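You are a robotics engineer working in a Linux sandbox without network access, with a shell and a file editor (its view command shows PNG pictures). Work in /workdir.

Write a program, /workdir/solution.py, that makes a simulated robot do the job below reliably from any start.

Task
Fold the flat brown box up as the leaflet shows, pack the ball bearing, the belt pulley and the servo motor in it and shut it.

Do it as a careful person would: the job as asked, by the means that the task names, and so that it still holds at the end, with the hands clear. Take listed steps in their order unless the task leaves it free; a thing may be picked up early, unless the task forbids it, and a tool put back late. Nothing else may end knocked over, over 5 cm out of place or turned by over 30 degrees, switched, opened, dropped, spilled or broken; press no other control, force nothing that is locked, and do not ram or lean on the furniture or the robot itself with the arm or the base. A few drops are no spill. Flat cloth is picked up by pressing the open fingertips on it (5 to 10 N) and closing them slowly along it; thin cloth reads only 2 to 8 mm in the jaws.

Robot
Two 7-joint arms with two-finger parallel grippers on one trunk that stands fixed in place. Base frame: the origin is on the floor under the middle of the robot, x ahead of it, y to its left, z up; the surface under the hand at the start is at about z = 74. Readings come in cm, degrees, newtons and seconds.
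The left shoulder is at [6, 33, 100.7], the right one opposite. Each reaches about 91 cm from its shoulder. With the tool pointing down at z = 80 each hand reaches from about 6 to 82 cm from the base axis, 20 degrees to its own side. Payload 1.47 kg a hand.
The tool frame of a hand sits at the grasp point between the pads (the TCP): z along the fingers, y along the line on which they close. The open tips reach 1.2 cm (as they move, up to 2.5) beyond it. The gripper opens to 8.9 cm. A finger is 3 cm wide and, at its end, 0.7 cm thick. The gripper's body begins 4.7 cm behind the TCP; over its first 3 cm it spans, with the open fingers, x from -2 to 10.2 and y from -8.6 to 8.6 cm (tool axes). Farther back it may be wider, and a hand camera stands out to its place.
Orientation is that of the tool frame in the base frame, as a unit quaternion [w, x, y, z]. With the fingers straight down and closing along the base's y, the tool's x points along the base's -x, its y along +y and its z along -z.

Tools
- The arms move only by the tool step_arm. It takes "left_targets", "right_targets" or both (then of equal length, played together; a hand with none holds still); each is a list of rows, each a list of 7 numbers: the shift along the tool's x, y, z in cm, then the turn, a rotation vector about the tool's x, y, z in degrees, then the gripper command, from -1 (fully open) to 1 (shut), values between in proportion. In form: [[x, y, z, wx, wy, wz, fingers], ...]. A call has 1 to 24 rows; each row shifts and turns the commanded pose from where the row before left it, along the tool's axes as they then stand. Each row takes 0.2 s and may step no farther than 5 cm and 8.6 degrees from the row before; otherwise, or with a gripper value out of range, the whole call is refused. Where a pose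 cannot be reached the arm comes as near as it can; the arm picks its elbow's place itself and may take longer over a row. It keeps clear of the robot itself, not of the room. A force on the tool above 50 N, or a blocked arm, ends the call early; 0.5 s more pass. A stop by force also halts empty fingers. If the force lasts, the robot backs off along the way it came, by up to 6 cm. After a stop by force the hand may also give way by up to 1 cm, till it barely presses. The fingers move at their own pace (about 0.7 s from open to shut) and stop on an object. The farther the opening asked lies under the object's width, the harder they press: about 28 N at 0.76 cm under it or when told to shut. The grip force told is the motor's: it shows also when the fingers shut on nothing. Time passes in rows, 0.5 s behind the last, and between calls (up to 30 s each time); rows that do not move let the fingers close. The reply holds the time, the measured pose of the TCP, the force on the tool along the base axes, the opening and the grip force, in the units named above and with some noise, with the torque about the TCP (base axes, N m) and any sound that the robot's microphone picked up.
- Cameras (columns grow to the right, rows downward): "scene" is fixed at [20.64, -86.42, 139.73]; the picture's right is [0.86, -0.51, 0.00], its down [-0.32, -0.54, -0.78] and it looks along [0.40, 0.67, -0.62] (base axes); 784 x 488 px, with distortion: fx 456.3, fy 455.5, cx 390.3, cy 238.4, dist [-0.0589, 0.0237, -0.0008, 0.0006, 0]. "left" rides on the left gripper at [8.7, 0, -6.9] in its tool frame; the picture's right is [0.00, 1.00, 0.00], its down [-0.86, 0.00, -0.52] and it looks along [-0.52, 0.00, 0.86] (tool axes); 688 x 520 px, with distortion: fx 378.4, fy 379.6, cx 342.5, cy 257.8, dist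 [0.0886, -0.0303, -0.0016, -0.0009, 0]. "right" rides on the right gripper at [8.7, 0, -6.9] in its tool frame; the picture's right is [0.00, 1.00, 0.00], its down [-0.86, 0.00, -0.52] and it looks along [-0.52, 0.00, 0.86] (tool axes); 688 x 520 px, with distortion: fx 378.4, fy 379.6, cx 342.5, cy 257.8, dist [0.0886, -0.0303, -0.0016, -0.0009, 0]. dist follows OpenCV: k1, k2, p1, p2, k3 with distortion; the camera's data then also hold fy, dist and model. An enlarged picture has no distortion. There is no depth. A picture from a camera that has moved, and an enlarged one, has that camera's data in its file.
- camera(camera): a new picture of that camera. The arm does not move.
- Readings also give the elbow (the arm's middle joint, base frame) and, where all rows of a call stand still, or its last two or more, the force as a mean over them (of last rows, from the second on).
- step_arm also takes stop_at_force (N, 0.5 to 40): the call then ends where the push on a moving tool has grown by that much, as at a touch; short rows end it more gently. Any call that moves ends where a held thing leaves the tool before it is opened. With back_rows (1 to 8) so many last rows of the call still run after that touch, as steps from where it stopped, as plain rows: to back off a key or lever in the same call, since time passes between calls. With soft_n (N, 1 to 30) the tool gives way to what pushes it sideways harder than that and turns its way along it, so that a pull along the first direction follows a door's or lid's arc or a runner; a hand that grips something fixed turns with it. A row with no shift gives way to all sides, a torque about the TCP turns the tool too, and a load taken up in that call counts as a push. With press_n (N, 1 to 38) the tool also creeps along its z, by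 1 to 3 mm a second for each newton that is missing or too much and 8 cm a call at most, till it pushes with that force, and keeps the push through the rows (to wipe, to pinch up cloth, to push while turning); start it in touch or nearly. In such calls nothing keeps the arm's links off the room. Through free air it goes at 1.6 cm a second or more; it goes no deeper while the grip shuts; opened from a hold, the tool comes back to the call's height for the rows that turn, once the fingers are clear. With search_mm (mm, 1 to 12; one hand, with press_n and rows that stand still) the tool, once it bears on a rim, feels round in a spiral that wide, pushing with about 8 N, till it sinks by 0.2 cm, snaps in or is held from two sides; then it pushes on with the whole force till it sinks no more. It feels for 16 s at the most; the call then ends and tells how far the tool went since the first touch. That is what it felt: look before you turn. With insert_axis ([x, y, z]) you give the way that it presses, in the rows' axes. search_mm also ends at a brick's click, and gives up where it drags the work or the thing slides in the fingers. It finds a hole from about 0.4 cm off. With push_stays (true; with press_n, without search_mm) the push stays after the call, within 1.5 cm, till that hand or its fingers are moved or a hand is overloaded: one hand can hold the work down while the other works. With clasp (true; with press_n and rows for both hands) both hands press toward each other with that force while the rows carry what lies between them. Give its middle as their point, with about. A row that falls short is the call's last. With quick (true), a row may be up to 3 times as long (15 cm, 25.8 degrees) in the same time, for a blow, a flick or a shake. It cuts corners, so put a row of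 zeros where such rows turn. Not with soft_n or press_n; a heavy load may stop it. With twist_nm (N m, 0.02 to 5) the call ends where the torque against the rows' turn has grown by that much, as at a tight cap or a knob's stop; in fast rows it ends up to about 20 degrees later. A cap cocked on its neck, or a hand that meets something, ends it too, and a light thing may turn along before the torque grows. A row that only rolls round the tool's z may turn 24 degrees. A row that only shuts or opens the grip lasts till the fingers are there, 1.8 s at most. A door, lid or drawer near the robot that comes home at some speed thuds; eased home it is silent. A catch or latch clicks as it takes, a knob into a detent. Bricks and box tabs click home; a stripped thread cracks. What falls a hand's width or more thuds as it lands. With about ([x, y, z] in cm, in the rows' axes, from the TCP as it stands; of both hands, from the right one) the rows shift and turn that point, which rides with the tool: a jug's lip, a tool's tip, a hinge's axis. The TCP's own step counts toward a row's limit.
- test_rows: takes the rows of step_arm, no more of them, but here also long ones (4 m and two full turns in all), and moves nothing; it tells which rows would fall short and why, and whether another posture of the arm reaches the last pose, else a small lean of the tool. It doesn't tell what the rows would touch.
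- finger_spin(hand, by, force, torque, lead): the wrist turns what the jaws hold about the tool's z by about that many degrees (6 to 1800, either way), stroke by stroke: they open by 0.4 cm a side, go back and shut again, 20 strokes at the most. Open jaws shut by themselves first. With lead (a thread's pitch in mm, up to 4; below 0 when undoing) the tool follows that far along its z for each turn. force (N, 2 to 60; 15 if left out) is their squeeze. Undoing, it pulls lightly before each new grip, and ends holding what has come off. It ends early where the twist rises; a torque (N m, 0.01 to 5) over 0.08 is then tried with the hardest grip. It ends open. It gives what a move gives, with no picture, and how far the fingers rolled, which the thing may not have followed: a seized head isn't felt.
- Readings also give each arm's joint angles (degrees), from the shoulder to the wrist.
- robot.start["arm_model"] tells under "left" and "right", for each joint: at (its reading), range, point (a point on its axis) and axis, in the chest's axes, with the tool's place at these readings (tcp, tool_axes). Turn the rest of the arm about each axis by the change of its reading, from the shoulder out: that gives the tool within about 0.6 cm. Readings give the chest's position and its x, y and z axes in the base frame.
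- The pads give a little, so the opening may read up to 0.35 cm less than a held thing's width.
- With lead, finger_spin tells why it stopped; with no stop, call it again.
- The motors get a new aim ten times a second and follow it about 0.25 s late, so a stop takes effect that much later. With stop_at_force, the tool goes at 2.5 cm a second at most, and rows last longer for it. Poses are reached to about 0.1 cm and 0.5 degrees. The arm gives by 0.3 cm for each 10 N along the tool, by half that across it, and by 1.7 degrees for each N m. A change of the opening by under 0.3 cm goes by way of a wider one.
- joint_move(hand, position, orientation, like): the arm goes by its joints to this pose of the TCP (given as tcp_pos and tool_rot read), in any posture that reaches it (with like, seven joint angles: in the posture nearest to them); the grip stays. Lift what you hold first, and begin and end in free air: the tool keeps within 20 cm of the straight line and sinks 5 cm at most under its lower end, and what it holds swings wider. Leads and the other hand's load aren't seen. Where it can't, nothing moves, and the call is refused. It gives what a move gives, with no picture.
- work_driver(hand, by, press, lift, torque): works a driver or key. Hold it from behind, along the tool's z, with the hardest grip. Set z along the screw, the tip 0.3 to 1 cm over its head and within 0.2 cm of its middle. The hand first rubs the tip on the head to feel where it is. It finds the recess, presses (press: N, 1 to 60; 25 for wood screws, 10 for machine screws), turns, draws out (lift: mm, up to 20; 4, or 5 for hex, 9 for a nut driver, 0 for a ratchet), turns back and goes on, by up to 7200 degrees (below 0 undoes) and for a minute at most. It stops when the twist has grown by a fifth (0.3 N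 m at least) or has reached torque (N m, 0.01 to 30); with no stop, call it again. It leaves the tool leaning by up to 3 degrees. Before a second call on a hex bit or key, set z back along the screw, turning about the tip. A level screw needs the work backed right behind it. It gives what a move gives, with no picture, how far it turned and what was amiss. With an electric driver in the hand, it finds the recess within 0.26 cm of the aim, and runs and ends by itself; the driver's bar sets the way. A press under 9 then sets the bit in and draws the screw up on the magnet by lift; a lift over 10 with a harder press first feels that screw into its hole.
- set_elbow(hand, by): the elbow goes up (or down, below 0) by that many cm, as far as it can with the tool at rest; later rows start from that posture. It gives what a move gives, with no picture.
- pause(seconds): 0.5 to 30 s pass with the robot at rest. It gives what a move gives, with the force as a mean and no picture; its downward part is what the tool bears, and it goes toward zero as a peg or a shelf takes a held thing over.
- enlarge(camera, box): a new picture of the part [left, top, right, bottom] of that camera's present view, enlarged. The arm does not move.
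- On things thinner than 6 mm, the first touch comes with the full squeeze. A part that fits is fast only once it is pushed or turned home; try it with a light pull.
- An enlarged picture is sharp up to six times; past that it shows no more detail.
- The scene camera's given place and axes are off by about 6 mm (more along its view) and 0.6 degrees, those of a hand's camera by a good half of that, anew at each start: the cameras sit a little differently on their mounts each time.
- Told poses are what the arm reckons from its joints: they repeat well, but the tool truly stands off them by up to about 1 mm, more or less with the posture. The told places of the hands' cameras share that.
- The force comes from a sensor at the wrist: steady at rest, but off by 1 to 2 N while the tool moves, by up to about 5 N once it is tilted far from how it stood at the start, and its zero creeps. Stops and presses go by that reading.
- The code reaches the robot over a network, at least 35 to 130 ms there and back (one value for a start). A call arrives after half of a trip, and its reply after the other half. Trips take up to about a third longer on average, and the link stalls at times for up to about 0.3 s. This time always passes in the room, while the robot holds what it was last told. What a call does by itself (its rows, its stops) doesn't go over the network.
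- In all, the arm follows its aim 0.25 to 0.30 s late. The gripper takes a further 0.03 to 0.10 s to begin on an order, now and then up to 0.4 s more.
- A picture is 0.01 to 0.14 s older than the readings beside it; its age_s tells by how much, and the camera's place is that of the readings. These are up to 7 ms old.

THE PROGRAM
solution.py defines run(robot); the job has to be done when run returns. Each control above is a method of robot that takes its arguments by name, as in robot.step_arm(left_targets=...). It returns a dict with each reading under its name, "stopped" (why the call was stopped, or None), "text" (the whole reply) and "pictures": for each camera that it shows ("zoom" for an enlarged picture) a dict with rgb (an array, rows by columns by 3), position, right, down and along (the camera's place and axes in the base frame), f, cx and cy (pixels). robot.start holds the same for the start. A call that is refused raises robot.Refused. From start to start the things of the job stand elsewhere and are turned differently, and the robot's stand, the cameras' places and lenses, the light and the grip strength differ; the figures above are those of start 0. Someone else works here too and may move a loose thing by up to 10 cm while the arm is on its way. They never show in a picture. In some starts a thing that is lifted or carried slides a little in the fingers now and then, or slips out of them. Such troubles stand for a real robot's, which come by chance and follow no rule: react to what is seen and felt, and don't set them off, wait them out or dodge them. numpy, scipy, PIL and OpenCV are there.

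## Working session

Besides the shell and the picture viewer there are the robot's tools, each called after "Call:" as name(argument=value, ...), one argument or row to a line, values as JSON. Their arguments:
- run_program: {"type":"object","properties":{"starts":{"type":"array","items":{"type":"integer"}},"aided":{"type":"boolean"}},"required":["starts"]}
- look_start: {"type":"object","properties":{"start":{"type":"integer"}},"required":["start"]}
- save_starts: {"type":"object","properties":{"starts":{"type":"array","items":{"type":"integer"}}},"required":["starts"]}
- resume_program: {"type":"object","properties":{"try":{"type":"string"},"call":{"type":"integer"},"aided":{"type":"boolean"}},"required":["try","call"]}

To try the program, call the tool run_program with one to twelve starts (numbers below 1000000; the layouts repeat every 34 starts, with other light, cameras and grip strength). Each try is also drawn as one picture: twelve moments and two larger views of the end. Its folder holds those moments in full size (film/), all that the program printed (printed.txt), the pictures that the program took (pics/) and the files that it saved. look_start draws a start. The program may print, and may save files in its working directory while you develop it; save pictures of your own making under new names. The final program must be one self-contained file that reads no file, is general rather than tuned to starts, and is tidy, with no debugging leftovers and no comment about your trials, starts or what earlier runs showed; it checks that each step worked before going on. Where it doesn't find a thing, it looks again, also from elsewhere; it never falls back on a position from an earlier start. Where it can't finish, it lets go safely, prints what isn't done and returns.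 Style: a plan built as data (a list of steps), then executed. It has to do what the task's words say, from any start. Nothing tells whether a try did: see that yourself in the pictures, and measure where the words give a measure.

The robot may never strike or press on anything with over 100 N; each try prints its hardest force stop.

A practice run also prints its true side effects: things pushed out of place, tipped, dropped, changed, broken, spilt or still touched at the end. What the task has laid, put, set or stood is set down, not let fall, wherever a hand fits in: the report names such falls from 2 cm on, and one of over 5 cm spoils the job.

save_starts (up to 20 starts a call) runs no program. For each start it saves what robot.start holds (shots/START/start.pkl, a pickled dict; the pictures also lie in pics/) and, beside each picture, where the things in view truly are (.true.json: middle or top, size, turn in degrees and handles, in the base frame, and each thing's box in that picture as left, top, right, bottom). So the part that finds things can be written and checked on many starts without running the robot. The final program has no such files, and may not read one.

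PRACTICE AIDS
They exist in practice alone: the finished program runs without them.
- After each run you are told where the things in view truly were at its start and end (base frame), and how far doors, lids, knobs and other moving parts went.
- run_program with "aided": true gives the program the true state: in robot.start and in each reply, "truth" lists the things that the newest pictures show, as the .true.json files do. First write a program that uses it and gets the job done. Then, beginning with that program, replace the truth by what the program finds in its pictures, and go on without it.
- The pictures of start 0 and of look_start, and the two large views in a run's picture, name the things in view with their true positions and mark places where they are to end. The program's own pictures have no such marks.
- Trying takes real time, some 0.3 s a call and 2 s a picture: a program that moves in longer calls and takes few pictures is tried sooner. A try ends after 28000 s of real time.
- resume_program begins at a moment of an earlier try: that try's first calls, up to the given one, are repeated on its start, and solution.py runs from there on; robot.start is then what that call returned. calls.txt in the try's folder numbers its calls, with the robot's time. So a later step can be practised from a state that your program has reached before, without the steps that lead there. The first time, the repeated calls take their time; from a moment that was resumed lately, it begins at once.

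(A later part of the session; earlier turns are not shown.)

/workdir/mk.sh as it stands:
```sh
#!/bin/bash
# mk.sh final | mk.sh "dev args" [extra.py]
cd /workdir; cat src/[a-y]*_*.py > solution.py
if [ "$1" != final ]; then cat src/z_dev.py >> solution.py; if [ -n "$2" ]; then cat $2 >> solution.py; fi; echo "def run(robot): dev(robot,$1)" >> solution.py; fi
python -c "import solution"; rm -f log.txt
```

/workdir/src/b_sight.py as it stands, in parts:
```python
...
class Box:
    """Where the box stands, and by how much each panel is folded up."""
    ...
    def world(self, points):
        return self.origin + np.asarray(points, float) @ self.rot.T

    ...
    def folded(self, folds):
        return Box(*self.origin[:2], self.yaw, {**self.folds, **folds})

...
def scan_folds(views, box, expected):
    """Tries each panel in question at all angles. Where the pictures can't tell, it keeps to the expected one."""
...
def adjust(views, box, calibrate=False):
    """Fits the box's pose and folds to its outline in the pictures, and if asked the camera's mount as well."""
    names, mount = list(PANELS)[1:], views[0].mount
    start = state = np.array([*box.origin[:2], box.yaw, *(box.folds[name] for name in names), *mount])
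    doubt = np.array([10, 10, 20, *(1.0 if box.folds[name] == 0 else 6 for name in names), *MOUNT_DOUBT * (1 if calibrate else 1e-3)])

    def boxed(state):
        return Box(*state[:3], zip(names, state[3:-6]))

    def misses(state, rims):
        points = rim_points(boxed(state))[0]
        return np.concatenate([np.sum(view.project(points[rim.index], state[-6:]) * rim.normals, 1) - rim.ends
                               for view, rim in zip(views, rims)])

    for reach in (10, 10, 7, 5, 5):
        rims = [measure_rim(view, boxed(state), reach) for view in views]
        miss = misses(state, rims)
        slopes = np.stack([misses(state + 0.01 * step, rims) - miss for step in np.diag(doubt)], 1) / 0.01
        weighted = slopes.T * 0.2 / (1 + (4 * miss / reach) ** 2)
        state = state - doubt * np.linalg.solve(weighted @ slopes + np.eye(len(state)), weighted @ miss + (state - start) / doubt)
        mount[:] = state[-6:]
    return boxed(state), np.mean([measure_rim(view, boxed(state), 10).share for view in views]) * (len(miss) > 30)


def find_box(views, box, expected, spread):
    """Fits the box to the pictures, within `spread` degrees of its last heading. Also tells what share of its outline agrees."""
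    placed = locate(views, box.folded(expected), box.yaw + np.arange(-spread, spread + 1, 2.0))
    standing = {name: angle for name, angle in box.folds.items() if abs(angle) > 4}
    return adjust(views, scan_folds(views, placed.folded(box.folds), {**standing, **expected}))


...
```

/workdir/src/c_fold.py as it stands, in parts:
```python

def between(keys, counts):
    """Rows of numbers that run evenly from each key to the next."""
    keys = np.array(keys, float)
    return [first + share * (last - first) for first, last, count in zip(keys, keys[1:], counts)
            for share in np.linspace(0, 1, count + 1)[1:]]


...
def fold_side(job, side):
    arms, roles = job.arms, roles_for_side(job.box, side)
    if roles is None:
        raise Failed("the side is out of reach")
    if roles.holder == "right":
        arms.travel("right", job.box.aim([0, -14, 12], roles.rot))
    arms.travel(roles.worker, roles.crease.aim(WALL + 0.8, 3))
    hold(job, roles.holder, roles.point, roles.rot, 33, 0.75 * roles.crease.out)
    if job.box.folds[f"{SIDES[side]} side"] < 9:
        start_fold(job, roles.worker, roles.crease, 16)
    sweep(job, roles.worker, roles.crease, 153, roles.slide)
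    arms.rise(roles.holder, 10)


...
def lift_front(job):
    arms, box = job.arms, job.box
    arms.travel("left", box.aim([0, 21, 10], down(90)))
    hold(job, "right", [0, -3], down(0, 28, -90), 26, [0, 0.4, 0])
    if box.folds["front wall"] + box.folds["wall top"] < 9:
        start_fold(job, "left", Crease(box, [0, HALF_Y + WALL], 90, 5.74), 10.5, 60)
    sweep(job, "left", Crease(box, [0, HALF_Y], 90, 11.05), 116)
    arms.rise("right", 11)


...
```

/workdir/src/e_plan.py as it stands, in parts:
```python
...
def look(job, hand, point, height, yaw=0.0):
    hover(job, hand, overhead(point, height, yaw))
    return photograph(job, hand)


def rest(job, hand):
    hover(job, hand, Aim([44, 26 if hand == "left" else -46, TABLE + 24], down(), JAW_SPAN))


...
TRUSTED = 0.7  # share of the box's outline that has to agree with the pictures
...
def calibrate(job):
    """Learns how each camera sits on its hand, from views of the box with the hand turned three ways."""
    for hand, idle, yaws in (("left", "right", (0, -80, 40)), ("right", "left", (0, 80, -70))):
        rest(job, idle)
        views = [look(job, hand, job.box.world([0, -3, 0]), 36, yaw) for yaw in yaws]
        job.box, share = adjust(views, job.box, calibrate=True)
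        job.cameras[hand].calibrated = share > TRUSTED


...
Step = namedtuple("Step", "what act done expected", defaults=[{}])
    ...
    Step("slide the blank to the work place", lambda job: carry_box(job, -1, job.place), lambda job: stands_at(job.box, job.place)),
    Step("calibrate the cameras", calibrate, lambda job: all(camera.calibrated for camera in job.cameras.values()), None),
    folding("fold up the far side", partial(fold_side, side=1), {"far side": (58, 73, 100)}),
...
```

Call:
run_program(
  starts=[26,21,0],
  aided=true,
)

```text
start 26: the program ran to its end; ended at 255 s after 127 calls; force stops 0; side effects: none; picture: runs/063_start26/film.png
truly, at the start (base frame, cm): flat brown box middle [63.7, -32.7, 74.1], turned 155.0 degrees; ball bearing middle [50.5, 3.6, 74.9], turned -140.0 degrees; flat brown box inside top [63.7, -32.9, 74.3], turned 155.0 degrees; belt pulley middle [61.3, 9.5, 74.9], turned -146.0 degrees; servo motor middle [73.6, -0.1, 74.9], turned 69.0 degrees; flat brown box right side middle [52.1, -27.3, 74.1], turned to 0.0 degrees (shut 90.0, open 0.0); flat brown box right back ear middle [47.4, -37.5, 74.1], turned to 0.0 degrees (shut 90.0, open 0.0); flat brown box right front ear middle [56.9, -17.1, 74.1], turned to -0.0 degrees (shut 90.0, open 0.0); flat brown box right lid wing middle [43.6, -48.1, 74.1], turned to 0.0 degrees (shut 90.0, open 0.0); flat brown box back wall middle [59.0, -43.0, 74.1], turned to -0.0 degrees (shut 90.0, open 0.0); flat brown box front wall middle [68.5, -22.5, 74.1], turned to -0.0 degrees (shut 90.0, open 0.0); flat brown box lid middle [54.4, -52.8, 74.1], turned to 0.0 degrees (shut 90.0, open 0.0); flat brown box wall top middle [69.8, -19.8, 74.1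], turned to -0.0 degrees (shut 90.0, open 0.0); flat brown box inner wall middle [71.1, -17.1, 74.1], turned to -0.0 degrees (shut 90.0, open 0.0); flat brown box left side middle [75.4, -38.2, 74.1], turned to 0.0 degrees (shut 90.0, open 0.0); flat brown box left back ear middle [70.6, -48.3, 74.1], turned to 0.0 degrees (shut 90.0, open 0.0)
truly, at the end (base frame, cm): flat brown box middle [51.0, -16.8, 74.1], turned 180.0 degrees; ball bearing middle [48.7, 13.4, 74.9], turned -144.0 degrees; flat brown box inside top [51.0, -17.0, 74.3], turned 180.0 degrees; belt pulley middle [68.7, 13.4, 74.9], turned -146.0 degrees; servo motor middle [57.0, 15.6, 74.9], turned 69.0 degrees; flat brown box right side middle [40.1, -16.8, 76.7], turned to 73.3 degrees (shut 90.0, open 0.0); flat brown box right lid wing middle [39.2, -39.2, 74.2], turned to 0.0 degrees (shut 90.0, open 0.0); flat brown box right front ear middle [39.9, -5.5, 76.6], turned to -6.2 degrees (shut 90.0, open 0.0); flat brown box right back ear middle [39.8, -28.0, 76.6], turned to -6.2 degrees (shut 90.0, open 0.0); flat brown box front wall middle [51.1, -5.5, 74.2], turned to 0.0 degrees (shut 90.0, open 0.0); flat brown box wall top middle [51.1, -2.5, 74.2], turned to -0.0 degrees (shut 90.0, open 0.0); flat brown box lid middle [50.9, -39.0, 74.2], turned to -0.0 degrees (shut 90.0, open 0.0); flat brown box lid flap middle [50.9, -49.3, 74.2], turned to 0.0 degrees (shut 90.0, open 0.0); flat brown box inner wall middle [51.1, 0.4, 74.2], turned to 0.0 degrees (shut 90.0, open 0.0); flat brown box back wall middle [51.0, -28.2, 74.2], turned to 0.0 degrees (shut 90.0, open 0.0); flat brown box left side middle [63.9, -16.9, 74.2], turned to 0.3 degrees (shut 90.0, open 0.0)
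truly, parts that move: flat brown box right side turns from 90 (shut) to 0 (open) degrees: 0 at the start, 0 to 144 on the way, 73.3 at the end; flat brown box right back ear turns from 90 (shut) to 0 (open) degrees: 0 at the start, -18.9 to 0.1 on the way, -6.2 at the end; flat brown box right front ear turns from 90 (shut) to 0 (open) degrees: -0 at the start, -18.9 to -0 on the way, -6.2 at the end; flat brown box right lid wing turns from 90 (shut) to 0 (open) degrees: 0 at the start, 0 to 0 on the way, 0 at the end; flat brown box back wall turns from 90 (shut) to 0 (open) degrees: -0 at the start, -0 to 0.1 on the way, 0 at the end; flat brown box front wall turns from 90 (shut) to 0 (open) degrees: -0 at the start, -0 to 0.1 on the way, 0 at the end; flat brown box lid turns from 90 (shut) to 0 (open) degrees: 0 at the start, -0.1 to 0 on the way, -0 at the end; flat brown box wall top turns from 90 (shut) to 0 (open) degrees: -0 at the start, -0 to -0 on the way, -0 at the end

start 21: the program ran to its end; ended at 178 s after 90 calls; force stops 0; side effects: none; picture: runs/063_start21/film.png
truly, at the start (base frame, cm): flat brown box middle [65.5, -15.4, 74.1], turned 162.0 degrees; ball bearing middle [62.2, 8.6, 74.9], turned 17.0 degrees; flat brown box inside top [65.5, -15.5, 74.3], turned 162.0 degrees; belt pulley middle [69.8, 11.7, 74.9], turned 42.0 degrees; servo motor middle [53.3, 11.2, 74.9], turned 61.0 degrees; flat brown box right back ear middle [49.9, -22.2, 74.1], turned to 0.0 degrees (shut 90.0, open 0.0); flat brown box right side middle [53.3, -11.5, 74.1], turned to 0.0 degrees (shut 90.0, open 0.0); flat brown box right lid wing middle [47.5, -33.2, 74.1], turned to 0.0 degrees (shut 90.0, open 0.0); flat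 brown box right front ear middle [56.7, -0.8, 74.1], turned to -0.0 degrees (shut 90.0, open 0.0); flat brown box back wall middle [62.1, -26.2, 74.1], turned to -0.0 degrees (shut 90.0, open 0.0); flat brown box lid middle [58.8, -36.5, 74.1], turned to 0.0 degrees (shut 90.0, open 0.0); flat brown box inner wall middle [70.8, 1.1, 74.1], turned to -0.0 degrees (shut 90.0, open 0.0); flat brown box wall top middle [69.9, -1.7, 74.1], turned to -0.0 degrees (shut 90.0, open 0.0); flat brown box front wall middle [69.0, -4.6, 74.1], turned to -0.0 degrees (shut 90.0, open 0.0); flat brown box lid flap middle [55.6, -46.3, 74.1], turned to 0.0 degrees (shut 90.0, open 0.0)
truly, at the end (base frame, cm): flat brown box middle [54.6, -17.0, 74.1], turned 180.0 degrees; ball bearing middle [61.7, 17.4, 74.9], turned 17.0 degrees; flat brown box inside top [54.6, -17.2, 74.3], turned 180.0 degrees; belt pulley middle [69.8, 11.7, 74.9], turned 42.0 degrees; servo motor middle [52.5, 19.5, 74.9], turned 60.0 degrees; flat brown box right side middle [43.7, -17.0, 76.7], turned to 73.2 degrees (shut 90.0, open 0.0); flat brown box right front ear middle [43.4, -5.7, 76.6], turned to -6.5 degrees (shut 90.0, open 0.0); flat brown box right lid wing middle [42.7, -39.4, 74.2], turned to 0.0 degrees (shut 90.0, open 0.0); flat brown box right back ear middle [43.3, -28.2, 76.6], turned to -6.5 degrees (shut 90.0, open 0.0); flat brown box front wall middle [54.7, -5.7, 74.2], turned to 0.1 degrees (shut 90.0, open 0.0); flat brown box wall top middle [54.7, -2.7, 74.2], turned to -0.0 degrees (shut 90.0, open 0.0); flat brown box inner wall middle [54.7, 0.2, 74.2], turned to 0.0 degrees (shut 90.0, open 0.0); flat brown box back wall middle [54.5, -28.4, 74.1], turned to 0.0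 degrees (shut 90.0, open 0.0); flat brown box lid middle [54.5, -39.2, 74.1], turned to -0.0 degrees (shut 90.0, open 0.0); flat brown box lid flap middle [54.4, -49.5, 74.2], turned to 0.0 degrees (shut 90.0, open 0.0); flat brown box left side middle [67.4, -17.1, 74.2], turned to 0.3 degrees (shut 90.0, open 0.0)
truly, parts that move: flat brown box right back ear turns from 90 (shut) to 0 (open) degrees: 0 at the start, -19.6 to 0.1 on the way, -6.5 at the end; flat brown box right side turns from 90 (shut) to 0 (open) degrees: 0 at the start, 0 to 144.2 on the way, 73.2 at the end; flat brown box right lid wing turns from 90 (shut) to 0 (open) degrees: 0 at the start, 0 to 0 on the way, 0 at the end; flat brown box right front ear turns from 90 (shut) to 0 (open) degrees: -0 at the start, -19.6 to -0 on the way, -6.5 at the end; flat brown box back wall turns from 90 (shut) to 0 (open) degrees: -0 at the start, -0 to 0.1 on the way, 0 at the end; flat brown box lid turns from 90 (shut) to 0 (open) degrees: 0 at the start, -0.1 to 0 on the way, -0 at the end; flat brown box inner wall turns from 90 (shut) to 0 (open) degrees: -0 at the start, -0 to -0 on the way, 0 at the end; flat brown box wall top turns from 90 (shut) to 0 (open) degrees: -0 at the start, -0 to -0 on the way, -0 at the end

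start 0: the program ran to its end; ended at 191 s after 99 calls; force stops 0; side effects: none; picture: runs/063_start0/film.png
truly, at the start (base frame, cm): flat brown box middle [58.8, -23.9, 74.1], turned 151.0 degrees; ball bearing middle [48.9, 8.5, 74.9], turned 164.0 degrees; flat brown box inside top [58.7, -24.0, 74.3], turned 151.0 degrees; belt pulley middle [73.1, -1.6, 74.9], turned -105.0 degrees; servo motor middle [74.2, 17.6, 74.9], turned 165.0 degrees; flat brown box right back ear middle [42.2, -27.4, 74.1], turned to 0.0 degrees (shut 90.0, open 0.0); flat brown box right side middle [47.7, -17.6, 74.1], turned to 0.0 degrees (shut 90.0, open 0.0); flat brown box back wall middle [53.3, -33.7, 74.1], turned to -0.0 degrees (shut 90.0, open 0.0); flat brown box right lid wing middle [37.6, -37.7, 74.1], turned to 0.0 degrees (shut 90.0, open 0.0); flat brown box lid middle [48.0, -43.1, 74.1], turned to -0.0 degrees (shut 90.0, open 0.0); flat brown box right front ear middle [53.2, -7.8, 74.1], turned to -0.0 degrees (shut 90.0, open 0.0); flat brown box front wall middle [64.4, -14.0, 74.1], turned to -0.0 degrees (shut 90.0, open 0.0); flat brown box left back ear middle [64.5, -40.0, 74.1], turned to 0.0 degrees (shut 90.0, open 0.0); flat brown box wall top middle [65.8, -11.4, 74.1], turned to -0.0 degrees (shut 90.0, open 0.0); flat brown box lid flap middle [42.9, -52.2, 74.1], turned to 0.0 degrees (shut 90.0, open 0.0); flat brown box left side middle [70.0, -30.2, 74.1], turned to -0.0 degrees (shut 90.0, open 0.0)
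truly, at the end (base frame, cm): flat brown box middle [51.1, -17.0, 74.2], turned 180.0 degrees; flat brown box inside top [51.1, -17.1, 74.3], turned 180.0 degrees; belt pulley middle [65.4, 13.5, 74.9], turned -105.0 degrees; servo motor middle [67.4, 22.9, 74.9], turned 165.0 degrees; flat brown box right side middle [40.2, -17.0, 76.7], turned to 73.2 degrees (shut 90.0, open 0.0); flat brown box right front ear middle [39.8, -5.7, 76.6], turned to -7.0 degrees (shut 90.0, open 0.0); flat brown box right lid wing middle [39.3, -39.4, 74.1], turned to -0.0 degrees (shut 90.0, open 0.0); flat brown box right back ear middle [39.8, -28.2, 76.6], turned to -7.0 degrees (shut 90.0, open 0.0); flat brown box front wall middle [51.1, -5.6, 74.2], turned to 0.1 degrees (shut 90.0, open 0.0); flat brown box wall top middle [51.1, -2.6, 74.2], turned to -0.0 degrees (shut 90.0, open 0.0); flat brown box lid middle [51.1, -39.1, 74.1], turned to 0.0 degrees (shut 90.0, open 0.0); flat brown box inner wall middle [51.1, 0.3, 74.2], turned to -0.0 degrees (shut 90.0, open 0.0); flat brown box lid flap middle [51.1, -49.4, 74.2], turned to 0.0 degrees (shut 90.0, open 0.0); flat brown box back wall middle [51.1, -28.3, 74.2], turned to -0.0 degrees (shut 90.0, open 0.0); flat brown box left side middle [63.9, -17.0, 74.2], turned to 0.2 degrees (shut 90.0, open 0.0); flat brown box left front ear middle [63.9, -5.7, 74.2], turned to 0.1 degrees (shut 90.0, open 0.0)
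truly, parts that move: flat brown box right back ear turns from 90 (shut) to 0 (open) degrees: 0 at the start, -20.2 to 0.1 on the way, -7 at the end; flat brown box right side turns from 90 (shut) to 0 (open) degrees: 0 at the start, 0 to 144.6 on the way, 73.2 at the end; flat brown box back wall turns from 90 (shut) to 0 (open) degrees: -0 at the start, -0 to 0.1 on the way, -0 at the end; flat brown box right lid wing turns from 90 (shut) to 0 (open) degrees: 0 at the start, 0 to 0 on the way, -0 at the end; flat brown box lid turns from 90 (shut) to 0 (open) degrees: -0 at the start, -0.1 to -0 on the way, 0 at the end; flat brown box right front ear turns from 90 (shut) to 0 (open) degrees: -0 at the start, -20.2 to -0 on the way, -7 at the end; flat brown box front wall turns from 90 (shut) to 0 (open) degrees: -0 at the start, -0 to 0.1 on the way, 0.1 at the end; flat brown box left back ear turns from 90 (shut) to 0 (open) degrees: 0 at the start, 0 to 0.2 on the way, 0.2 at the end
```

```bash
cd /workdir; ./sm 063
```

```text
--- 063_start0
[0] see 3 0.96 d[ 0.21 0.16] -0.31 ; parts bearing[0.1 -0.1] pulley[0.1 -0.0] motor[-0.0 0.4]; place [51.0 -17.0 74.0] box [59.1 -23.9 74.0] -29; 
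[1] parts bearing[0.1 -0.1]; parts pulley[0.1 -0.0]; parts motor[0.2 0.2]; see 2 0.99 d[ 0.29 0.10] -0.35 ; 
[2] 
[3] see 2 1.00 d[ 0.20 0.04] 0.22 ; 
[4] see 2 0.99 d[ 0.20 -0.04] 0.02 ; 
[5] 
Trouble in 'calibrate the cameras': it found no way there; nothing moved
Trouble in 'calibrate the cameras': it found no way there; nothing moved
Not done: calibrate the cameras; fold up the far side; turn the ears in; lift the front; roll the front wall over the ears and lock it; slide the tray to the left; raise the back wall and fold the lid's wings and flap; pack the ball bearing; pack the belt pull
END Sn=73 Efn=-7 Ebn=-7 {'ball bearing': '[3.8 31.5 0.9]', 'belt pulley': '[14.3 30.5 0.9]', 'servo motor': '[16.3 39.9 0.9]'}
--- 063_start21
[0] see 3 0.97 d[-0.25 0.17] 0.65 ; parts bearing[-0.4 -0.0] pulley[-0.4 -0.1] motor[-0.1 0.2]; place [54.5 -17.0 74.0] box [65.3 -15.2 74.0] -17; 
[1] parts bearing[-0.2 -0.0] pulley[-0.4 0.1] motor[0.3 -0.0]; parts bearing[-0.5 -0.0] motor[-0.1 -0.0]; see 2 0.99 d[ 0.00 0.04] 0.10 ; 
[2] 
[3] see 2 0.99 d[ 0.01 0.03] -0.20 ; 
[4] see 2 0.99 d[-0.01 -0.01] -0.51 ; 
[5] 
Trouble in 'calibrate the cameras': it found no way there; nothing moved
Trouble in 'calibrate the cameras': it found no way there; nothing moved
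Not done: calibrate the cameras; fold up the far side; turn the ears in; lift the front; roll the front wall over the ears and lock it; slide the tray to the left; raise the back wall and fold the lid's wings and flap; pack the ball bearing; pack the belt pull
END Sn=73 Efn=-6 Ebn=-6 {'ball bearing': '[7.1 34.4 0.9]', 'belt pulley': '[15.2 28.7 0.9]', 'servo motor': '[-2.1 36.5 0.9]'}
--- 063_start26
[0] see 3 0.79 d[ 0.39 -0.18] -0.04 ; parts bearing[0.1 -0.0] pulley[-0.1 0.1] motor[-0.2 0.1]; place [51.0 -17.0 74.0] box [64.0 -33.0 74.0] -25; 
[1] parts bearing[-0.3 -0.0] pulley[-0.5 -0.3]; 
Trouble in 'move the parts out of the way': the ball bearing isn't between the jaws
see 2 0.99 d[ 0.39 -0.15] -0.07 ; parts bearing[-0.2 0.3] pulley[-0.5 -0.3]; parts bearing[-0.2 0.1]; parts bearing[0.1 -0.2] pulley[-0.3 -0.1]; parts motor[0.0 -0.1]; see 2 1.00 d[ 0.38 -0.14] -0.03 Sf=6/0 ; 
[2] see 2 0.99 d[ 0.37 -0.10] 0.29 Sf=7/0 ; 
[3] see 2 0.99 d[ 0.29 -0.15] 0.04 Sf=8/0 ; 
[4] see 2 0.98 d[ 0.31 -0.29] -0.30 Sf=8/0 ; 
[5] 
Trouble in 'calibrate the cameras': it found no way there; nothing moved
Trouble in 'calibrate the cameras': it found no way there; nothing moved
Not done: calibrate the cameras; fold up the far side; turn the ears in; lift the front; roll the front wall over the ears and lock it; slide the tray to the left; raise the back wall and fold the lid's wings and flap; pack the ball bearing; pack the belt pull
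END Sn=73 Efn=-6 Ebn=-6 {'ball bearing': '[-2.3 30.2 0.9]', 'belt pulley': '[17.7 30.2 0.9]', 'servo motor': '[6.0 32.4 0.9]'}
```

```bash
cd /workdir; tail -16 runs/063_start0/log.txt | cut -c1-200; grep -n -B3 -A12 "isn't between" runs/063_start26/log.txt | cut -c1-200
```

```text
 82 jm R[-7.37 -28.92 24.05] q[-18,-14,-1,128,0,66,-19] w8.88 box[-0.2 0.0 0.2]-0/0 
 83 jm L[1.67 -2.99 25.43] q[64,41,-19,59,-4,69,52] w8.88 
 85 jm L[0.26 -4.62 25.43] q[38,36,14,67,2,60,-33] w8.88 
Trouble in 'calibrate the cameras': it found no way there; nothing moved
 87 mv R[-7.33 -28.88 24.03] w8.88 
 88 mv L[0.27 -4.62 25.41] w8.88 
 89 mv L[-6.16 2.99 31.36] w8.88 R[-16.70 -25.77 30.02] w8.88 
 90 jm R[-7.24 -28.96 23.97] q[-17,-14,-2,127,0,66,-19] w8.88 
 91 jm L[1.72 -2.97 25.45] q[64,41,-19,59,-3,69,52] w8.88 
 93 jm L[0.26 -4.69 25.39] q[38,36,14,68,2,60,-32] w8.88 
Trouble in 'calibrate the cameras': it found no way there; nothing moved
 95 mv L[0.31 -4.62 25.39] w8.88 
 96 mv R[-7.24 -28.97 23.97] w8.88 
 97 mv L[-6.12 3.06 31.46] w8.88 R[-16.71 -25.63 29.98] w8.88 
Not done: calibrate the cameras; fold up the far side; turn the ears in; lift the front; roll the front wall over the ears and lock it; slide the tray to the left; raise the back wall and fold the lid
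END Sn=73 Efn=-7 Ebn=-7 {'ball bearing': '[3.8 31.5 0.9]', 'belt pulley': '[14.3 30.5 0.9]', 'servo motor': '[16.3 39.9 0.9]'}
13- 11 mv L[-28.04 27.29 9.99] w7.41 
14- 12 touch L[-27.92 27.37 0.83] w7.41  bearing[47.8 -4.7 74.9]/0
15- 13 mv L[-28.02 27.38 0.23] 
16:Trouble in 'move the parts out of the way': the ball bearing isn't between the jaws
17- 14 mv R[-12.64 -20.28 23.99] w8.89 
18- 15 mv L[-28.01 27.34 13.90] 
19- 16 mv L[-37.91 28.82 19.92] R[-22.55 -21.26 30.05] w8.89 
20- 17 mv L[-37.92 28.82 21.19] w8.89 
21- 18 jm L[-42.99 44.92 23.98] q[10,-17,0,130,0,66,11] w8.89 
22- 19 jm R[-6.82 -3.18 29.48] q[0,-10,0,122,0,49,0] w8.89 
23- 21 jm R[0.36 -18.46 29.45] q[-20,-4,-1,115,9,51,-26] w8.89 
24-see 2 0.99 d[ 0.39 -0.15] -0.07  
25- 23 jm R[-12.54 -20.21 23.95] q[-19,-14,0,127,0,66,-19] w8.89 box[-0.4 0.1 0.1]0/0 
26- 24 mv L[-29.20 27.54 11.49] w8.89 
27-parts bearing[-0.2 0.3] pulley[-0.5 -0.3]
28- 26 mv L[-27.95 19.23 11.48] w8.89 
```

```bash
cd /workdir; python - <<'E'
def sub(f,a,b,n=1):
    s=open(f).read(); assert a in s,(f,a); open(f,'w').write(s.replace(a,b) if n==0 else s.replace(a,b,n))
f='/workdir/src/e_plan.py'
sub(f,'''    """Learns how each camera sits on its hand, from views of the box with the hand turned three ways."""
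    for hand, idle, yaws in (("left", "right", (0, -80, 40)), ("right", "left", (0, 80, -70))):
        rest(job, idle)
        views = [look(job, hand, job.box.world([0, -3, 0]), 36, yaw) for yaw in yaws]
        job.box, share = adjust(views, job.box, calibrate=True)
        job.cameras[hand].calibrated = share > TRUSTED
''','''    """Learns how the right camera sits on its hand, from views of the box with the hand turned three ways."""
    rest(job, "left")
    views = [look(job, "right", job.box.world([0, -3, 0]), 36, yaw) for yaw in (-70, 0, 80)]
    job.box, share = adjust(views, job.box, calibrate=True)
    job.cameras["right"].calibrated = share > TRUSTED
''')
sub(f,'''Step("calibrate the cameras", calibrate, lambda job: all(camera.calibrated for camera in job.cameras.values()), None)''','''Step("calibrate the camera", calibrate, lambda job: job.cameras["right"].calibrated, None)''')
f='/workdir/src/c_fold.py'
sub(f,'side"] < 9:','side"] < FLAT:')
sub(f,'box.folds["wall top"] < 9:','box.folds["wall top"] < FLAT:')
sub(f,'''

def between(''','''

FLAT = 15  # degrees up to which a panel is too low for a finger to get under it


def between(''')
sub('/workdir/src/b_sight.py','''    standing = {name: angle for name, angle in box.folds.items() if abs(angle) > 4}
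    return adjust(views, scan_folds(views, placed.folded(box.folds), {**standing, **expected}))''','''    standing = {name: angle for name, angle in box.folds.items() if abs(angle) > 10}
    return adjust(views, scan_folds(views, Box(*placed.origin[:2], placed.yaw, standing), {**standing, **expected}))''')
sub('/workdir/src/b_sight.py','*(1.0 if box.folds[name] == 0 else 6 for name in names)','*(6 if box.folds[name] or "ear" in name else 0.5 for name in names)')
E
./mk.sh 0,99,None,2
```

```text
(no output)
```

Call:
run_program(
  starts=[26,21,0],
  aided=true,
)

```text
start 26: the program ran to its end; ended at 714 s after 309 calls; force stops 0; side effects: none; picture: runs/064_start26/film.png
truly, at the start (base frame, cm): flat brown box middle [63.7, -32.7, 74.1], turned 155.0 degrees; ball bearing middle [50.5, 3.6, 74.9], turned -140.0 degrees; flat brown box inside top [63.7, -32.9, 74.3], turned 155.0 degrees; belt pulley middle [61.3, 9.5, 74.9], turned -146.0 degrees; servo motor middle [73.6, -0.1, 74.9], turned 69.0 degrees; flat brown box right side middle [52.1, -27.3, 74.1], turned to 0.0 degrees (shut 90.0, open 0.0); flat brown box right back ear middle [47.4, -37.5, 74.1], turned to 0.0 degrees (shut 90.0, open 0.0); flat brown box right front ear middle [56.9, -17.1, 74.1], turned to -0.0 degrees (shut 90.0, open 0.0); flat brown box right lid wing middle [43.6, -48.1, 74.1], turned to 0.0 degrees (shut 90.0, open 0.0); flat brown box back wall middle [59.0, -43.0, 74.1], turned to -0.0 degrees (shut 90.0, open 0.0); flat brown box front wall middle [68.5, -22.5, 74.1], turned to -0.0 degrees (shut 90.0, open 0.0); flat brown box lid middle [54.4, -52.8, 74.1], turned to 0.0 degrees (shut 90.0, open 0.0); flat brown box wall top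 middle [69.8, -19.8, 74.1], turned to -0.0 degrees (shut 90.0, open 0.0); flat brown box inner wall middle [71.1, -17.1, 74.1], turned to -0.0 degrees (shut 90.0, open 0.0); flat brown box left side middle [75.4, -38.2, 74.1], turned to 0.0 degrees (shut 90.0, open 0.0); flat brown box left back ear middle [70.6, -48.3, 74.1], turned to 0.0 degrees (shut 90.0, open 0.0)
truly, at the end (base frame, cm): flat brown box middle [51.4, -7.2, 78.1], turned 179.0 degrees; ball bearing middle [50.4, 13.4, 74.9], turned -139.0 degrees; flat brown box inside top [51.4, -7.4, 78.2], turned 179.0 degrees; belt pulley middle [68.7, 13.5, 74.9], turned -146.0 degrees; servo motor middle [58.0, 15.6, 74.9], turned 69.0 degrees; flat brown box right front ear middle [44.3, -0.9, 84.3], turned to 89.9 degrees (shut 90.0, open 0.0); flat brown box front wall middle [51.6, -0.7, 84.4], turned to 89.6 degrees (shut 90.0, open 0.0); flat brown box wall top middle [51.5, -2.2, 86.7], turned to 79.7 degrees (shut 90.0, open 0.0); flat brown box inner wall middle [51.6, -1.4, 84.2], turned to 99.4 degrees (shut 90.0, open 0.0); flat brown box right side middle [41.2, -8.2, 80.5], turned to 88.6 degrees (shut 90.0, open 0.0)
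truly, parts that move: flat brown box right side turns from 90 (shut) to 0 (open) degrees: 0 at the start, 0 to 144.3 on the way, 88.6 at the end; flat brown box right back ear turns from 90 (shut) to 0 (open) degrees: 0 at the start, -19.6 to 152.1 on the way, 82 at the end; flat brown box right front ear turns from 90 (shut) to 0 (open) degrees: -0 at the start, -19.7 to 151.4 on the way, 89.9 at the end; flat brown box right lid wing turns from 90 (shut) to 0 (open) degrees: 0 at the start, 0 to 0 on the way, 0 at the end; flat brown box back wall turns from 90 (shut) to 0 (open) degrees: -0 at the start, -1.6 to 27.7 on the way, 27.1 at the end; flat brown box front wall turns from 90 (shut) to 0 (open) degrees: -0 at the start, -0.1 to 93.1 on the way, 89.6 at the end; flat brown box lid turns from 90 (shut) to 0 (open) degrees: 0 at the start, -0.2 to 9.8 on the way, 0 at the end; flat brown box wall top turns from 90 (shut) to 0 (open) degrees: -0 at the start, -0 to 98.3 on the way, 79.7 at the end

start 21: the program ran to its end; ended at 670 s after 294 calls; force stops 1, the hardest at 50 N; side effects: none; picture: runs/064_start21/film.png
truly, at the start (base frame, cm): flat brown box middle [65.5, -15.4, 74.1], turned 162.0 degrees; ball bearing middle [62.2, 8.6, 74.9], turned 17.0 degrees; flat brown box inside top [65.5, -15.5, 74.3], turned 162.0 degrees; belt pulley middle [69.8, 11.7, 74.9], turned 42.0 degrees; servo motor middle [53.3, 11.2, 74.9], turned 61.0 degrees; flat brown box right back ear middle [49.9, -22.2, 74.1], turned to 0.0 degrees (shut 90.0, open 0.0); flat brown box right side middle [53.3, -11.5, 74.1], turned to 0.0 degrees (shut 90.0, open 0.0); flat brown box right lid wing middle [47.5, -33.2, 74.1], turned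 to 0.0 degrees (shut 90.0, open 0.0); flat brown box right front ear middle [56.7, -0.8, 74.1], turned to -0.0 degrees (shut 90.0, open 0.0); flat brown box back wall middle [62.1, -26.2, 74.1], turned to -0.0 degrees (shut 90.0, open 0.0); flat brown box lid middle [58.8, -36.5, 74.1], turned to 0.0 degrees (shut 90.0, open 0.0); flat brown box inner wall middle [70.8, 1.1, 74.1], turned to -0.0 degrees (shut 90.0, open 0.0); flat brown box wall top middle [69.9, -1.7, 74.1], turned to -0.0 degrees (shut 90.0, open 0.0); flat brown box front wall middle [69.0, -4.6, 74.1], turned to -0.0 degrees (shut 90.0, open 0.0); flat brown box lid flap middle [55.6, -46.3, 74.1], turned to 0.0 degrees (shut 90.0, open 0.0)
truly, at the end (base frame, cm): flat brown box middle [55.0, -6.2, 74.1], turned 179.0 degrees; ball bearing middle [61.7, 17.4, 74.9], turned 17.0 degrees; flat brown box inside top [55.0, -6.3, 74.3], turned 179.0 degrees; belt pulley middle [69.8, 11.7, 74.9], turned 42.0 degrees; servo motor middle [53.0, 20.0, 74.9], turned 59.0 degrees; flat brown box right front ear middle [47.8, 2.3, 76.9], turned to 89.9 degrees (shut 90.0, open 0.0); flat brown box right lid wing middle [42.8, -27.1, 80.0], turned to 0.0 degrees (shut 90.0, open 0.0); flat brown box wall top middle [55.1, 2.2, 79.5], turned to 79.4 degrees (shut 90.0, open 0.0); flat brown box lid flap middle [54.4, -34.6, 85.6], turned to 56.5 degrees (shut 90.0, open 0.0); flat brown box front wall middle [55.1, 2.5, 76.8], turned to 89.6 degrees (shut 90.0, open 0.0); flat brown box inner wall middle [55.1, 1.8, 77.0], turned to 99.7 degrees (shut 90.0, open 0.0)
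truly, parts that move: flat brown box right back ear turns from 90 (shut) to 0 (open) degrees: 0 at the start, -20.4 to 151.6 on the way, 81.2 at the end; flat brown box right side turns from 90 (shut) to 0 (open) degrees: 0 at the start, 0 to 144.6 on the way, 88.6 at the end; flat brown box right lid wing turns from 90 (shut) to 0 (open) degrees: 0 at the start, 0 to 0 on the way, 0 at the end; flat brown box right front ear turns from 90 (shut) to 0 (open) degrees: -0 at the start, -20.4 to 151.9 on the way, 89.9 at the end; flat brown box back wall turns from 90 (shut) to 0 (open) degrees: -0 at the start, -1.8 to 27.5 on the way, 24.7 at the end; flat brown box lid turns from 90 (shut) to 0 (open) degrees: 0 at the start, -0.1 to 18.1 on the way, 0.9 at the end; flat brown box inner wall turns from 90 (shut) to 0 (open) degrees: -0 at the start, -0 to 108.7 on the way, 99.7 at the end; flat brown box wall top turns from 90 (shut) to 0 (open) degrees: -0 at the start, -0 to 97.2 on the way, 79.4 at the end

start 0: the program ran to its end; ended at 801 s after 360 calls; force stops 0; side effects: none; picture: runs/064_start0/film.png
truly, at the start (base frame, cm): flat brown box middle [58.8, -23.9, 74.1], turned 151.0 degrees; ball bearing middle [48.9, 8.5, 74.9], turned 164.0 degrees; flat brown box inside top [58.7, -24.0, 74.3], turned 151.0 degrees; belt pulley middle [73.1, -1.6, 74.9], turned -105.0 degrees; servo motor middle [74.2, 17.6, 74.9], turned 165.0 degrees; flat brown box right back ear middle [42.2, -27.4, 74.1], turned to 0.0 degrees (shut 90.0, open 0.0); flat brown box right side middle [47.7, -17.6, 74.1], turned to 0.0 degrees (shut 90.0, open 0.0); flat brown box back wall middle [53.3, -33.7, 74.1], turned to -0.0 degrees (shut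 90.0, open 0.0); flat brown box right lid wing middle [37.6, -37.7, 74.1], turned to 0.0 degrees (shut 90.0, open 0.0); flat brown box lid middle [48.0, -43.1, 74.1], turned to -0.0 degrees (shut 90.0, open 0.0); flat brown box right front ear middle [53.2, -7.8, 74.1], turned to -0.0 degrees (shut 90.0, open 0.0); flat brown box front wall middle [64.4, -14.0, 74.1], turned to -0.0 degrees (shut 90.0, open 0.0); flat brown box left back ear middle [64.5, -40.0, 74.1], turned to 0.0 degrees (shut 90.0, open 0.0); flat brown box wall top middle [65.8, -11.4, 74.1], turned to -0.0 degrees (shut 90.0, open 0.0); flat brown box lid flap middle [42.9, -52.2, 74.1], turned to 0.0 degrees (shut 90.0, open 0.0); flat brown box left side middle [70.0, -30.2, 74.1], turned to -0.0 degrees (shut 90.0, open 0.0)
truly, at the end (base frame, cm): flat brown box middle [52.0, -5.4, 74.1], turned 178.0 degrees; ball bearing middle [54.9, 14.5, 74.9], turned 164.0 degrees; flat brown box inside top [52.0, -5.6, 74.3], turned 178.0 degrees; belt pulley middle [66.3, 13.6, 74.9], turned -106.0 degrees; servo motor middle [67.8, 24.0, 74.9], turned 165.0 degrees; flat brown box right front ear middle [45.1, 3.2, 76.9], turned to 89.7 degrees (shut 90.0, open 0.0); flat brown box wall top middle [52.4, 2.9, 79.5], turned to 79.5 degrees (shut 90.0, open 0.0); flat brown box front wall middle [52.4, 3.2, 76.8], turned to 89.6 degrees (shut 90.0, open 0.0); flat brown box inner wall middle [52.3, 2.5, 77.0], turned to 99.6 degrees (shut 90.0, open 0.0); flat brown box right lid wing middle [39.4, -26.7, 78.4], turned to -0.0 degrees (shut 90.0, open 0.0); flat brown box right side middle [41.8, -5.0, 76.8], turned to 88.6 degrees (shut 90.0, open 0.0); flat brown box lid flap middle [50.8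, -35.7, 82.8], turned to 42.5 degrees (shut 90.0, open 0.0)
truly, parts that move: flat brown box right back ear turns from 90 (shut) to 0 (open) degrees: 0 at the start, -18.2 to 151.7 on the way, 79 at the end; flat brown box right side turns from 90 (shut) to 0 (open) degrees: 0 at the start, 0 to 143.7 on the way, 88.6 at the end; flat brown box back wall turns from 90 (shut) to 0 (open) degrees: -0 at the start, -1.8 to 27.2 on the way, 18.1 at the end; flat brown box right lid wing turns from 90 (shut) to 0 (open) degrees: 0 at the start, 0 to 0 on the way, -0 at the end; flat brown box lid turns from 90 (shut) to 0 (open) degrees: -0 at the start, -0.2 to 17.5 on the way, 0.1 at the end; flat brown box right front ear turns from 90 (shut) to 0 (open) degrees: -0 at the start, -18.2 to 152.2 on the way, 89.7 at the end; flat brown box front wall turns from 90 (shut) to 0 (open) degrees: -0 at the start, -0.1 to 92.3 on the way, 89.6 at the end; flat brown box left back ear turns from 90 (shut) to 0 (open) degrees: 0 at the start, -8.8 to 151.8 on the way, 79 at the end
```

```bash
cd /workdir; ./sm 064
```

```text
--- 064_start0
[0] see 3 0.99 d[ 0.22 0.23] -0.28 Efn=-6/-0 Ebf=7/0 ; parts bearing[0.1 -0.1] pulley[0.1 0.2] motor[-0.0 0.4]; place [51.0 -17.0 74.0] box [59.1 -23.8 74.0] -29; 
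[1] parts bearing[0.1 -0.1]; parts pulley[0.1 -0.0]; 
Trouble in 'move the parts out of the way': the belt pulley isn't between the jaws
see 2 1.00 d[ 0.30 0.06] -0.39 ; parts pulley[0.1 -0.2]; parts pulley[0.3 -0.0] motor[1.2 -0.8]; parts pulley[0.5 -0.0] motor[0.4 -0.0]; see 2 1.00 d[ 0.31 0.04] -0.42 ; 
[2] 
[3] see 2 1.00 d[ 0.26 -0.04] 0.16 ; 
[4] see 2 0.99 d[ 0.20 -0.06] -0.24 ; 
[5] see 3 1.00 d[-0.02 0.01] -0.22 [0.02 0.17 0.30 0.05 -0.21 -0.04]; 
[6] see 2 0.99 d[ 0.06 -0.04] -0.39 ; 
[7] see 2 1.00 d[ 0.03 -0.04] 0.01 ; 
[8] see 2 1.00 d[-0.03 0.01] -0.15 Sf=65/71 ; 
[9] 
 209 mv L[-5.27 6.87 3.64]F[-1.3 2.3 4.2] w4.48/2N WT=97 IW=14 STOP stopped in row 2 (left hand): the held thing left the tool
 211 mv L[-5.39 6.98 1.60]F[-0.3 -0.6 3.5] w3.72/5N WT=97 IW=44 STOP stopped in row 2 (left hand): the held thing left the tool
 212 mv L[-5.43 7.25 0.78]F[0.0 -1.2 2.6] w3.32/2N box[0.0 0.1 0.2]0/0 IW=54 STOP stopped in row 2 (left hand): the held thing left the tool
see 2 1.00 d[ 0.06 0.04] 0.07 Eff=84/90 Efn=83/90 ; 
[10] see 2 1.00 d[ 0.02 -0.02] -0.17 Efn=83/90 Ebf=70/79 ; 
[11] 
 298 press L[0.05 -18.61 0.58]F[9.5 -4.9 27.3] box[0.5 -1.4 4.1]-2/27 STOP stopped in row 7 (left hand): the arm was blocked (hand on something outside)
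Trouble in 'raise the back wall and fold the lid's wings and flap': stopped in row 7 (left hand): the arm was blocked (hand on something outside); the commanded pose is now the measured one
see 2 0.53 d[ 0.39 2.82] -5.27 Sf=51/89 Sn=79/89 Eff=108/90 Efn=114/90 Ebf=49/82 Ebn=31/82 FW=108/90 BW=19/27 Wf=81/90 Wn=93/-0 FL=-12/55 ; see 3 0.64 d[ 1.48 2.47] -6.98 Sf=82/89 Sn=71/89 Eff=105/90 Efn=114/90 Ebf=27/82 Ebn=21/82 FW=114/90 BW=11/27 Wf=77/90 Wn=100/-0 FL=-10/55 ; see 4 0.73 d[ 1.24 1.82] -5.24 Sn=70/89 Eff=99/90 Efn=115/90 Ebf=26/82 Ebn=30/82 FW=114/90 BW=6/27 Wf=81/90 Wn=71/-0 ; parts pulley[0.0 -1.3]; 
Trouble in 'raise the back wall and fold the lid's wings and flap': the edge of the card isn't there
see 2 0.43 d[-1.11 4.87] -0.73 Sf=73/89 Sn=101/89 Eff=114/90 Efn=115/90 Ebf=-3/79 Ebn=2/79 FW=114/90 Wf=81/90 Wn=95/-0 FL=0/42 ; see 3 0.43 d[ 1.74 5.88] -9.21 Sn=83/89 Eff=114/90 Efn=115/90 Ebf=-7/79 Ebn=6/79 FW=114/90 Wf=68/90 Wn=112/-0 FL=6/42 ; see 4 0.48 d[ 1.19 3.63] -4.63 Sf=97/89 Sn=80/89 Eff=114/90 Efn=115/90 Ebf=8/79 Ebn=9/79 FW=114/90 Wf=83/90 Wn=87/-0 FL=7/42 ; 
Giving up: the box can't be made out
Not done: raise the back wall and fold the lid's wings and flap; pack the ball bearing; pack the belt pulley; pack the servo motor; shut the lid
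END Sf=89 Sn=89 Eff=90 Efn=90 Ebf=79 Ebn=79 FW=90 WT=80 IW=100 BW=18 Wf=90 FL=42 {'ball bearing': '[2.2 20.0 0.9]', 'belt pulley': '[13.6 19.5 0.9]', 'servo motor': '[14.8 29.9 0.9]'}
--- 064_start21
[0] see 3 0.98 d[-0.27 0.17] 0.64 Sn=-5/0 ; parts bearing[-0.4 -0.0] pulley[-0.4 -0.1] motor[-0.1 0.2]; place [54.5 -17.0 74.0] box [65.3 -15.2 74.0] -17; 
[1] parts bearing[-0.2 -0.0] pulley[-0.4 0.1] motor[0.3 -0.0]; parts bearing[-0.3 -0.2] motor[-0.1 -0.0]; see 2 0.99 d[ 0.01 0.07] 0.10 ; 
[2] 
[3] 
 55 mv R[0.71 -2.50 0.40]F[-0.9 0.5 4.3] box[-0.2 -0.1 0.1]-0/0 STOP stopped in row 2 (right hand): the force on the tool passed its limit at 50 N (the readings are from after the
stops so far: 1, the hardest at 50 N
stopped in row 2 (right hand): the force on the tool passed its limit at 50 N (the readings are from after the stop); the commanded pose is now the measured one
Trouble in 'fold up the near side': stopped in row 2 (right hand): the force on the tool passed its limit at 50 N (the readings are from after the stop); the commanded pose is now the measured one
see 2 0.99 d[-0.07 0.03] 0.20 ; 
[4] see 2 0.99 d[-0.03 0.01] 0.20 ; 
[5] see 3 1.00 d[ 0.02 -0.12] 0.04 [0.03 -0.07 0.14 0.00 0.17 0.03]; 
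[6] see 2 0.99 d[ 0.07 -0.12] -0.05 ; 
[7] see 2 1.00 d[ 0.03 -0.08] -0.10 ; 
[8] see 2 1.00 d[ 0.08 -0.14] -0.45 IW=8/14 ; 
[9] 
 187 mv L[-5.39 7.00 2.67]F[0.2 -1.5 3.0] w4.12/2N box[0.0 0.1 0.2]0/0 Sn=90 WT=96 IW=29 STOP stopped in row 2 (left hand): the held thing left the tool
 188 mv L[-5.41 7.14 1.58]F[1.7 -0.8 -0.1] w3.64/3N IW=46 STOP stopped in row 2 (left hand): the held thing left the tool
see 2 1.00 d[ 0.10 -0.11] -0.40 ; 
[10] see 2 1.00 d[ 0.09 -0.07] -0.57 Eff=83/90 Efn=84/90 Ebf=69/79 ; 
[11] 
 277 press L[0.10 -18.61 0.60]F[10.1 -4.8 27.8] STOP stopped in row 7 (left hand): the arm was blocked (hand on something outside)
Trouble in 'raise the back wall and fold the lid's wings and flap': stopped in row 7 (left hand): the arm was blocked (hand on something outside); the commanded pose is now the measured one
see 2 0.43 d[-0.20 5.86] -4.07 Sf=79/89 Sn=96/89 Eff=114/90 Efn=114/90 Ebf=-5/81 Ebn=4/81 FW=114/90 BW=13/25 LID=6/1 Wf=-15/90 Wn=109/0 FL=-6/56 ; see 3 0.49 d[-0.25 5.25] -2.83 Sf=81/89 Sn=94/89 Eff=114/90 Efn=114/90 Ebf=-4/81 Ebn=3/81 FW=114/90 BW=34/25 Wf=73/90 Wn=116/0 FL=0/56 ; see 4 0.39 d[ 0.40 3.97] -1.28 Eff=114/90 Efn=114/90 Ebf=-0/81 Ebn=4/81 FW=114/90 Wn=61/0 FL=6/56 ; 
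Giving up: the box can't be made out
Not done: raise the back wall and fold the lid's wings and flap; pack the ball bearing; pack the belt pulley; pack the servo motor; shut the lid
END Sf=89 Sn=89 Eff=90 Efn=90 Ebf=81 Ebn=81 FW=90 WT=79 IW=100 BW=25 LID=1 Wf=90 FL=56 {'ball bearing': '[6.3 23.7 0.9]', 'belt pulley': '[14.5 18.2 0.9]', 'servo motor': '[-2.5 26.2 0.9]'}
--- 064_start26
[0] see 3 0.97 d[ 0.14 -0.04] 0.42 Sn=-6/0 Eff=-9/0 Efn=-8/-0 Ebf=11/0 Ebn=6/0 ; parts bearing[0.1 -0.0] pulley[-0.1 0.1] motor[-0.2 0.1]; place [51.0 -17.0 74.0] box [63.8 -32.8 74.0] -25; 
[1] parts bearing[-0.3 -0.0] pulley[-0.5 -0.3]; parts bearing[0.0 -0.2] pulley[-0.3 -0.1]; parts motor[0.0 -0.1]; see 2 0.99 d[ 0.41 -0.15] -0.06 Ebf=5/0 ; 
[2] see 2 1.00 d[ 0.30 -0.14] -0.50 Ebf=5/0 ; 
[3] see 2 1.00 d[ 0.30 -0.07] -0.35 Ebf=6/0 ; 
[4] see 2 0.99 d[ 0.25 -0.20] -0.26 Ebf=5/0 ; 
[5] see 3 1.00 d[ 0.01 0.01] -0.26 [-0.22 0.20 0.47 0.12 -0.07 0.01]; 
[6] see 2 0.99 d[ 0.07 -0.02] -0.37 ; 
[7] see 2 1.00 d[ 0.07 -0.09] 0.06 ; 
[8] see 2 1.00 d[ 0.03 -0.02] -0.05 ; 
[9] see 2 1.00 d[ 0.03 -0.06] 0.22 ; 
[10] see 2 1.00 d[ 0.03 -0.01] 0.16 Eff=83/90 Efn=83/90 Ebn=85/80 ; 
[11] 
 292 press L[0.07 -18.70 0.59]F[8.7 -4.1 27.9] box[0.5 -1.3 4.1]-1/27 STOP stopped in row 7 (left hand): the arm was blocked (hand on something outside)
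Trouble in 'raise the back wall and fold the lid's wings and flap': stopped in row 7 (left hand): the arm was blocked (hand on something outside); the commanded pose is now the measured one
see 2 0.59 d[ 0.51 2.08] -6.04 Sf=53/89 Sn=80/89 Eff=108/90 Efn=114/90 Ebf=54/82 Ebn=29/82 FW=111/90 BW=22/27 LID=-7/0 Wf=86/91 Wn=96/0 FL=40/56 ; see 3 0.50 d[-0.35 2.30] -3.06 Sf=76/89 Eff=118/90 Efn=114/90 Ebf=15/82 Ebn=30/82 FW=114/90 BW=21/27 LID=-13/0 Wf=85/91 Wn=102/0 FL=-14/56 ; see 4 0.62 d[ 0.83 1.90] -8.66 Sf=78/89 Sn=71/89 Eff=97/90 Efn=114/90 Ebf=28/82 Ebn=44/82 FW=114/90 BW=18/27 LID=-8/0 Wf=67/91 Wn=114/0 ; 
Giving up: the box can't be made out
Not done: raise the back wall and fold the lid's wings and flap; pack the ball bearing; pack the belt pulley; pack the servo motor; shut the lid
END Sf=89 Sn=89 Eff=90 Efn=90 Ebf=82 Ebn=82 FW=90 WT=80 IW=99 BW=27 Wf=91 FL=56 {'ball bearing': '[-1.4 20.6 0.9]', 'belt pulley': '[16.9 21.0 0.9]', 'servo motor': '[6.2 22.9 0.9]'}
```

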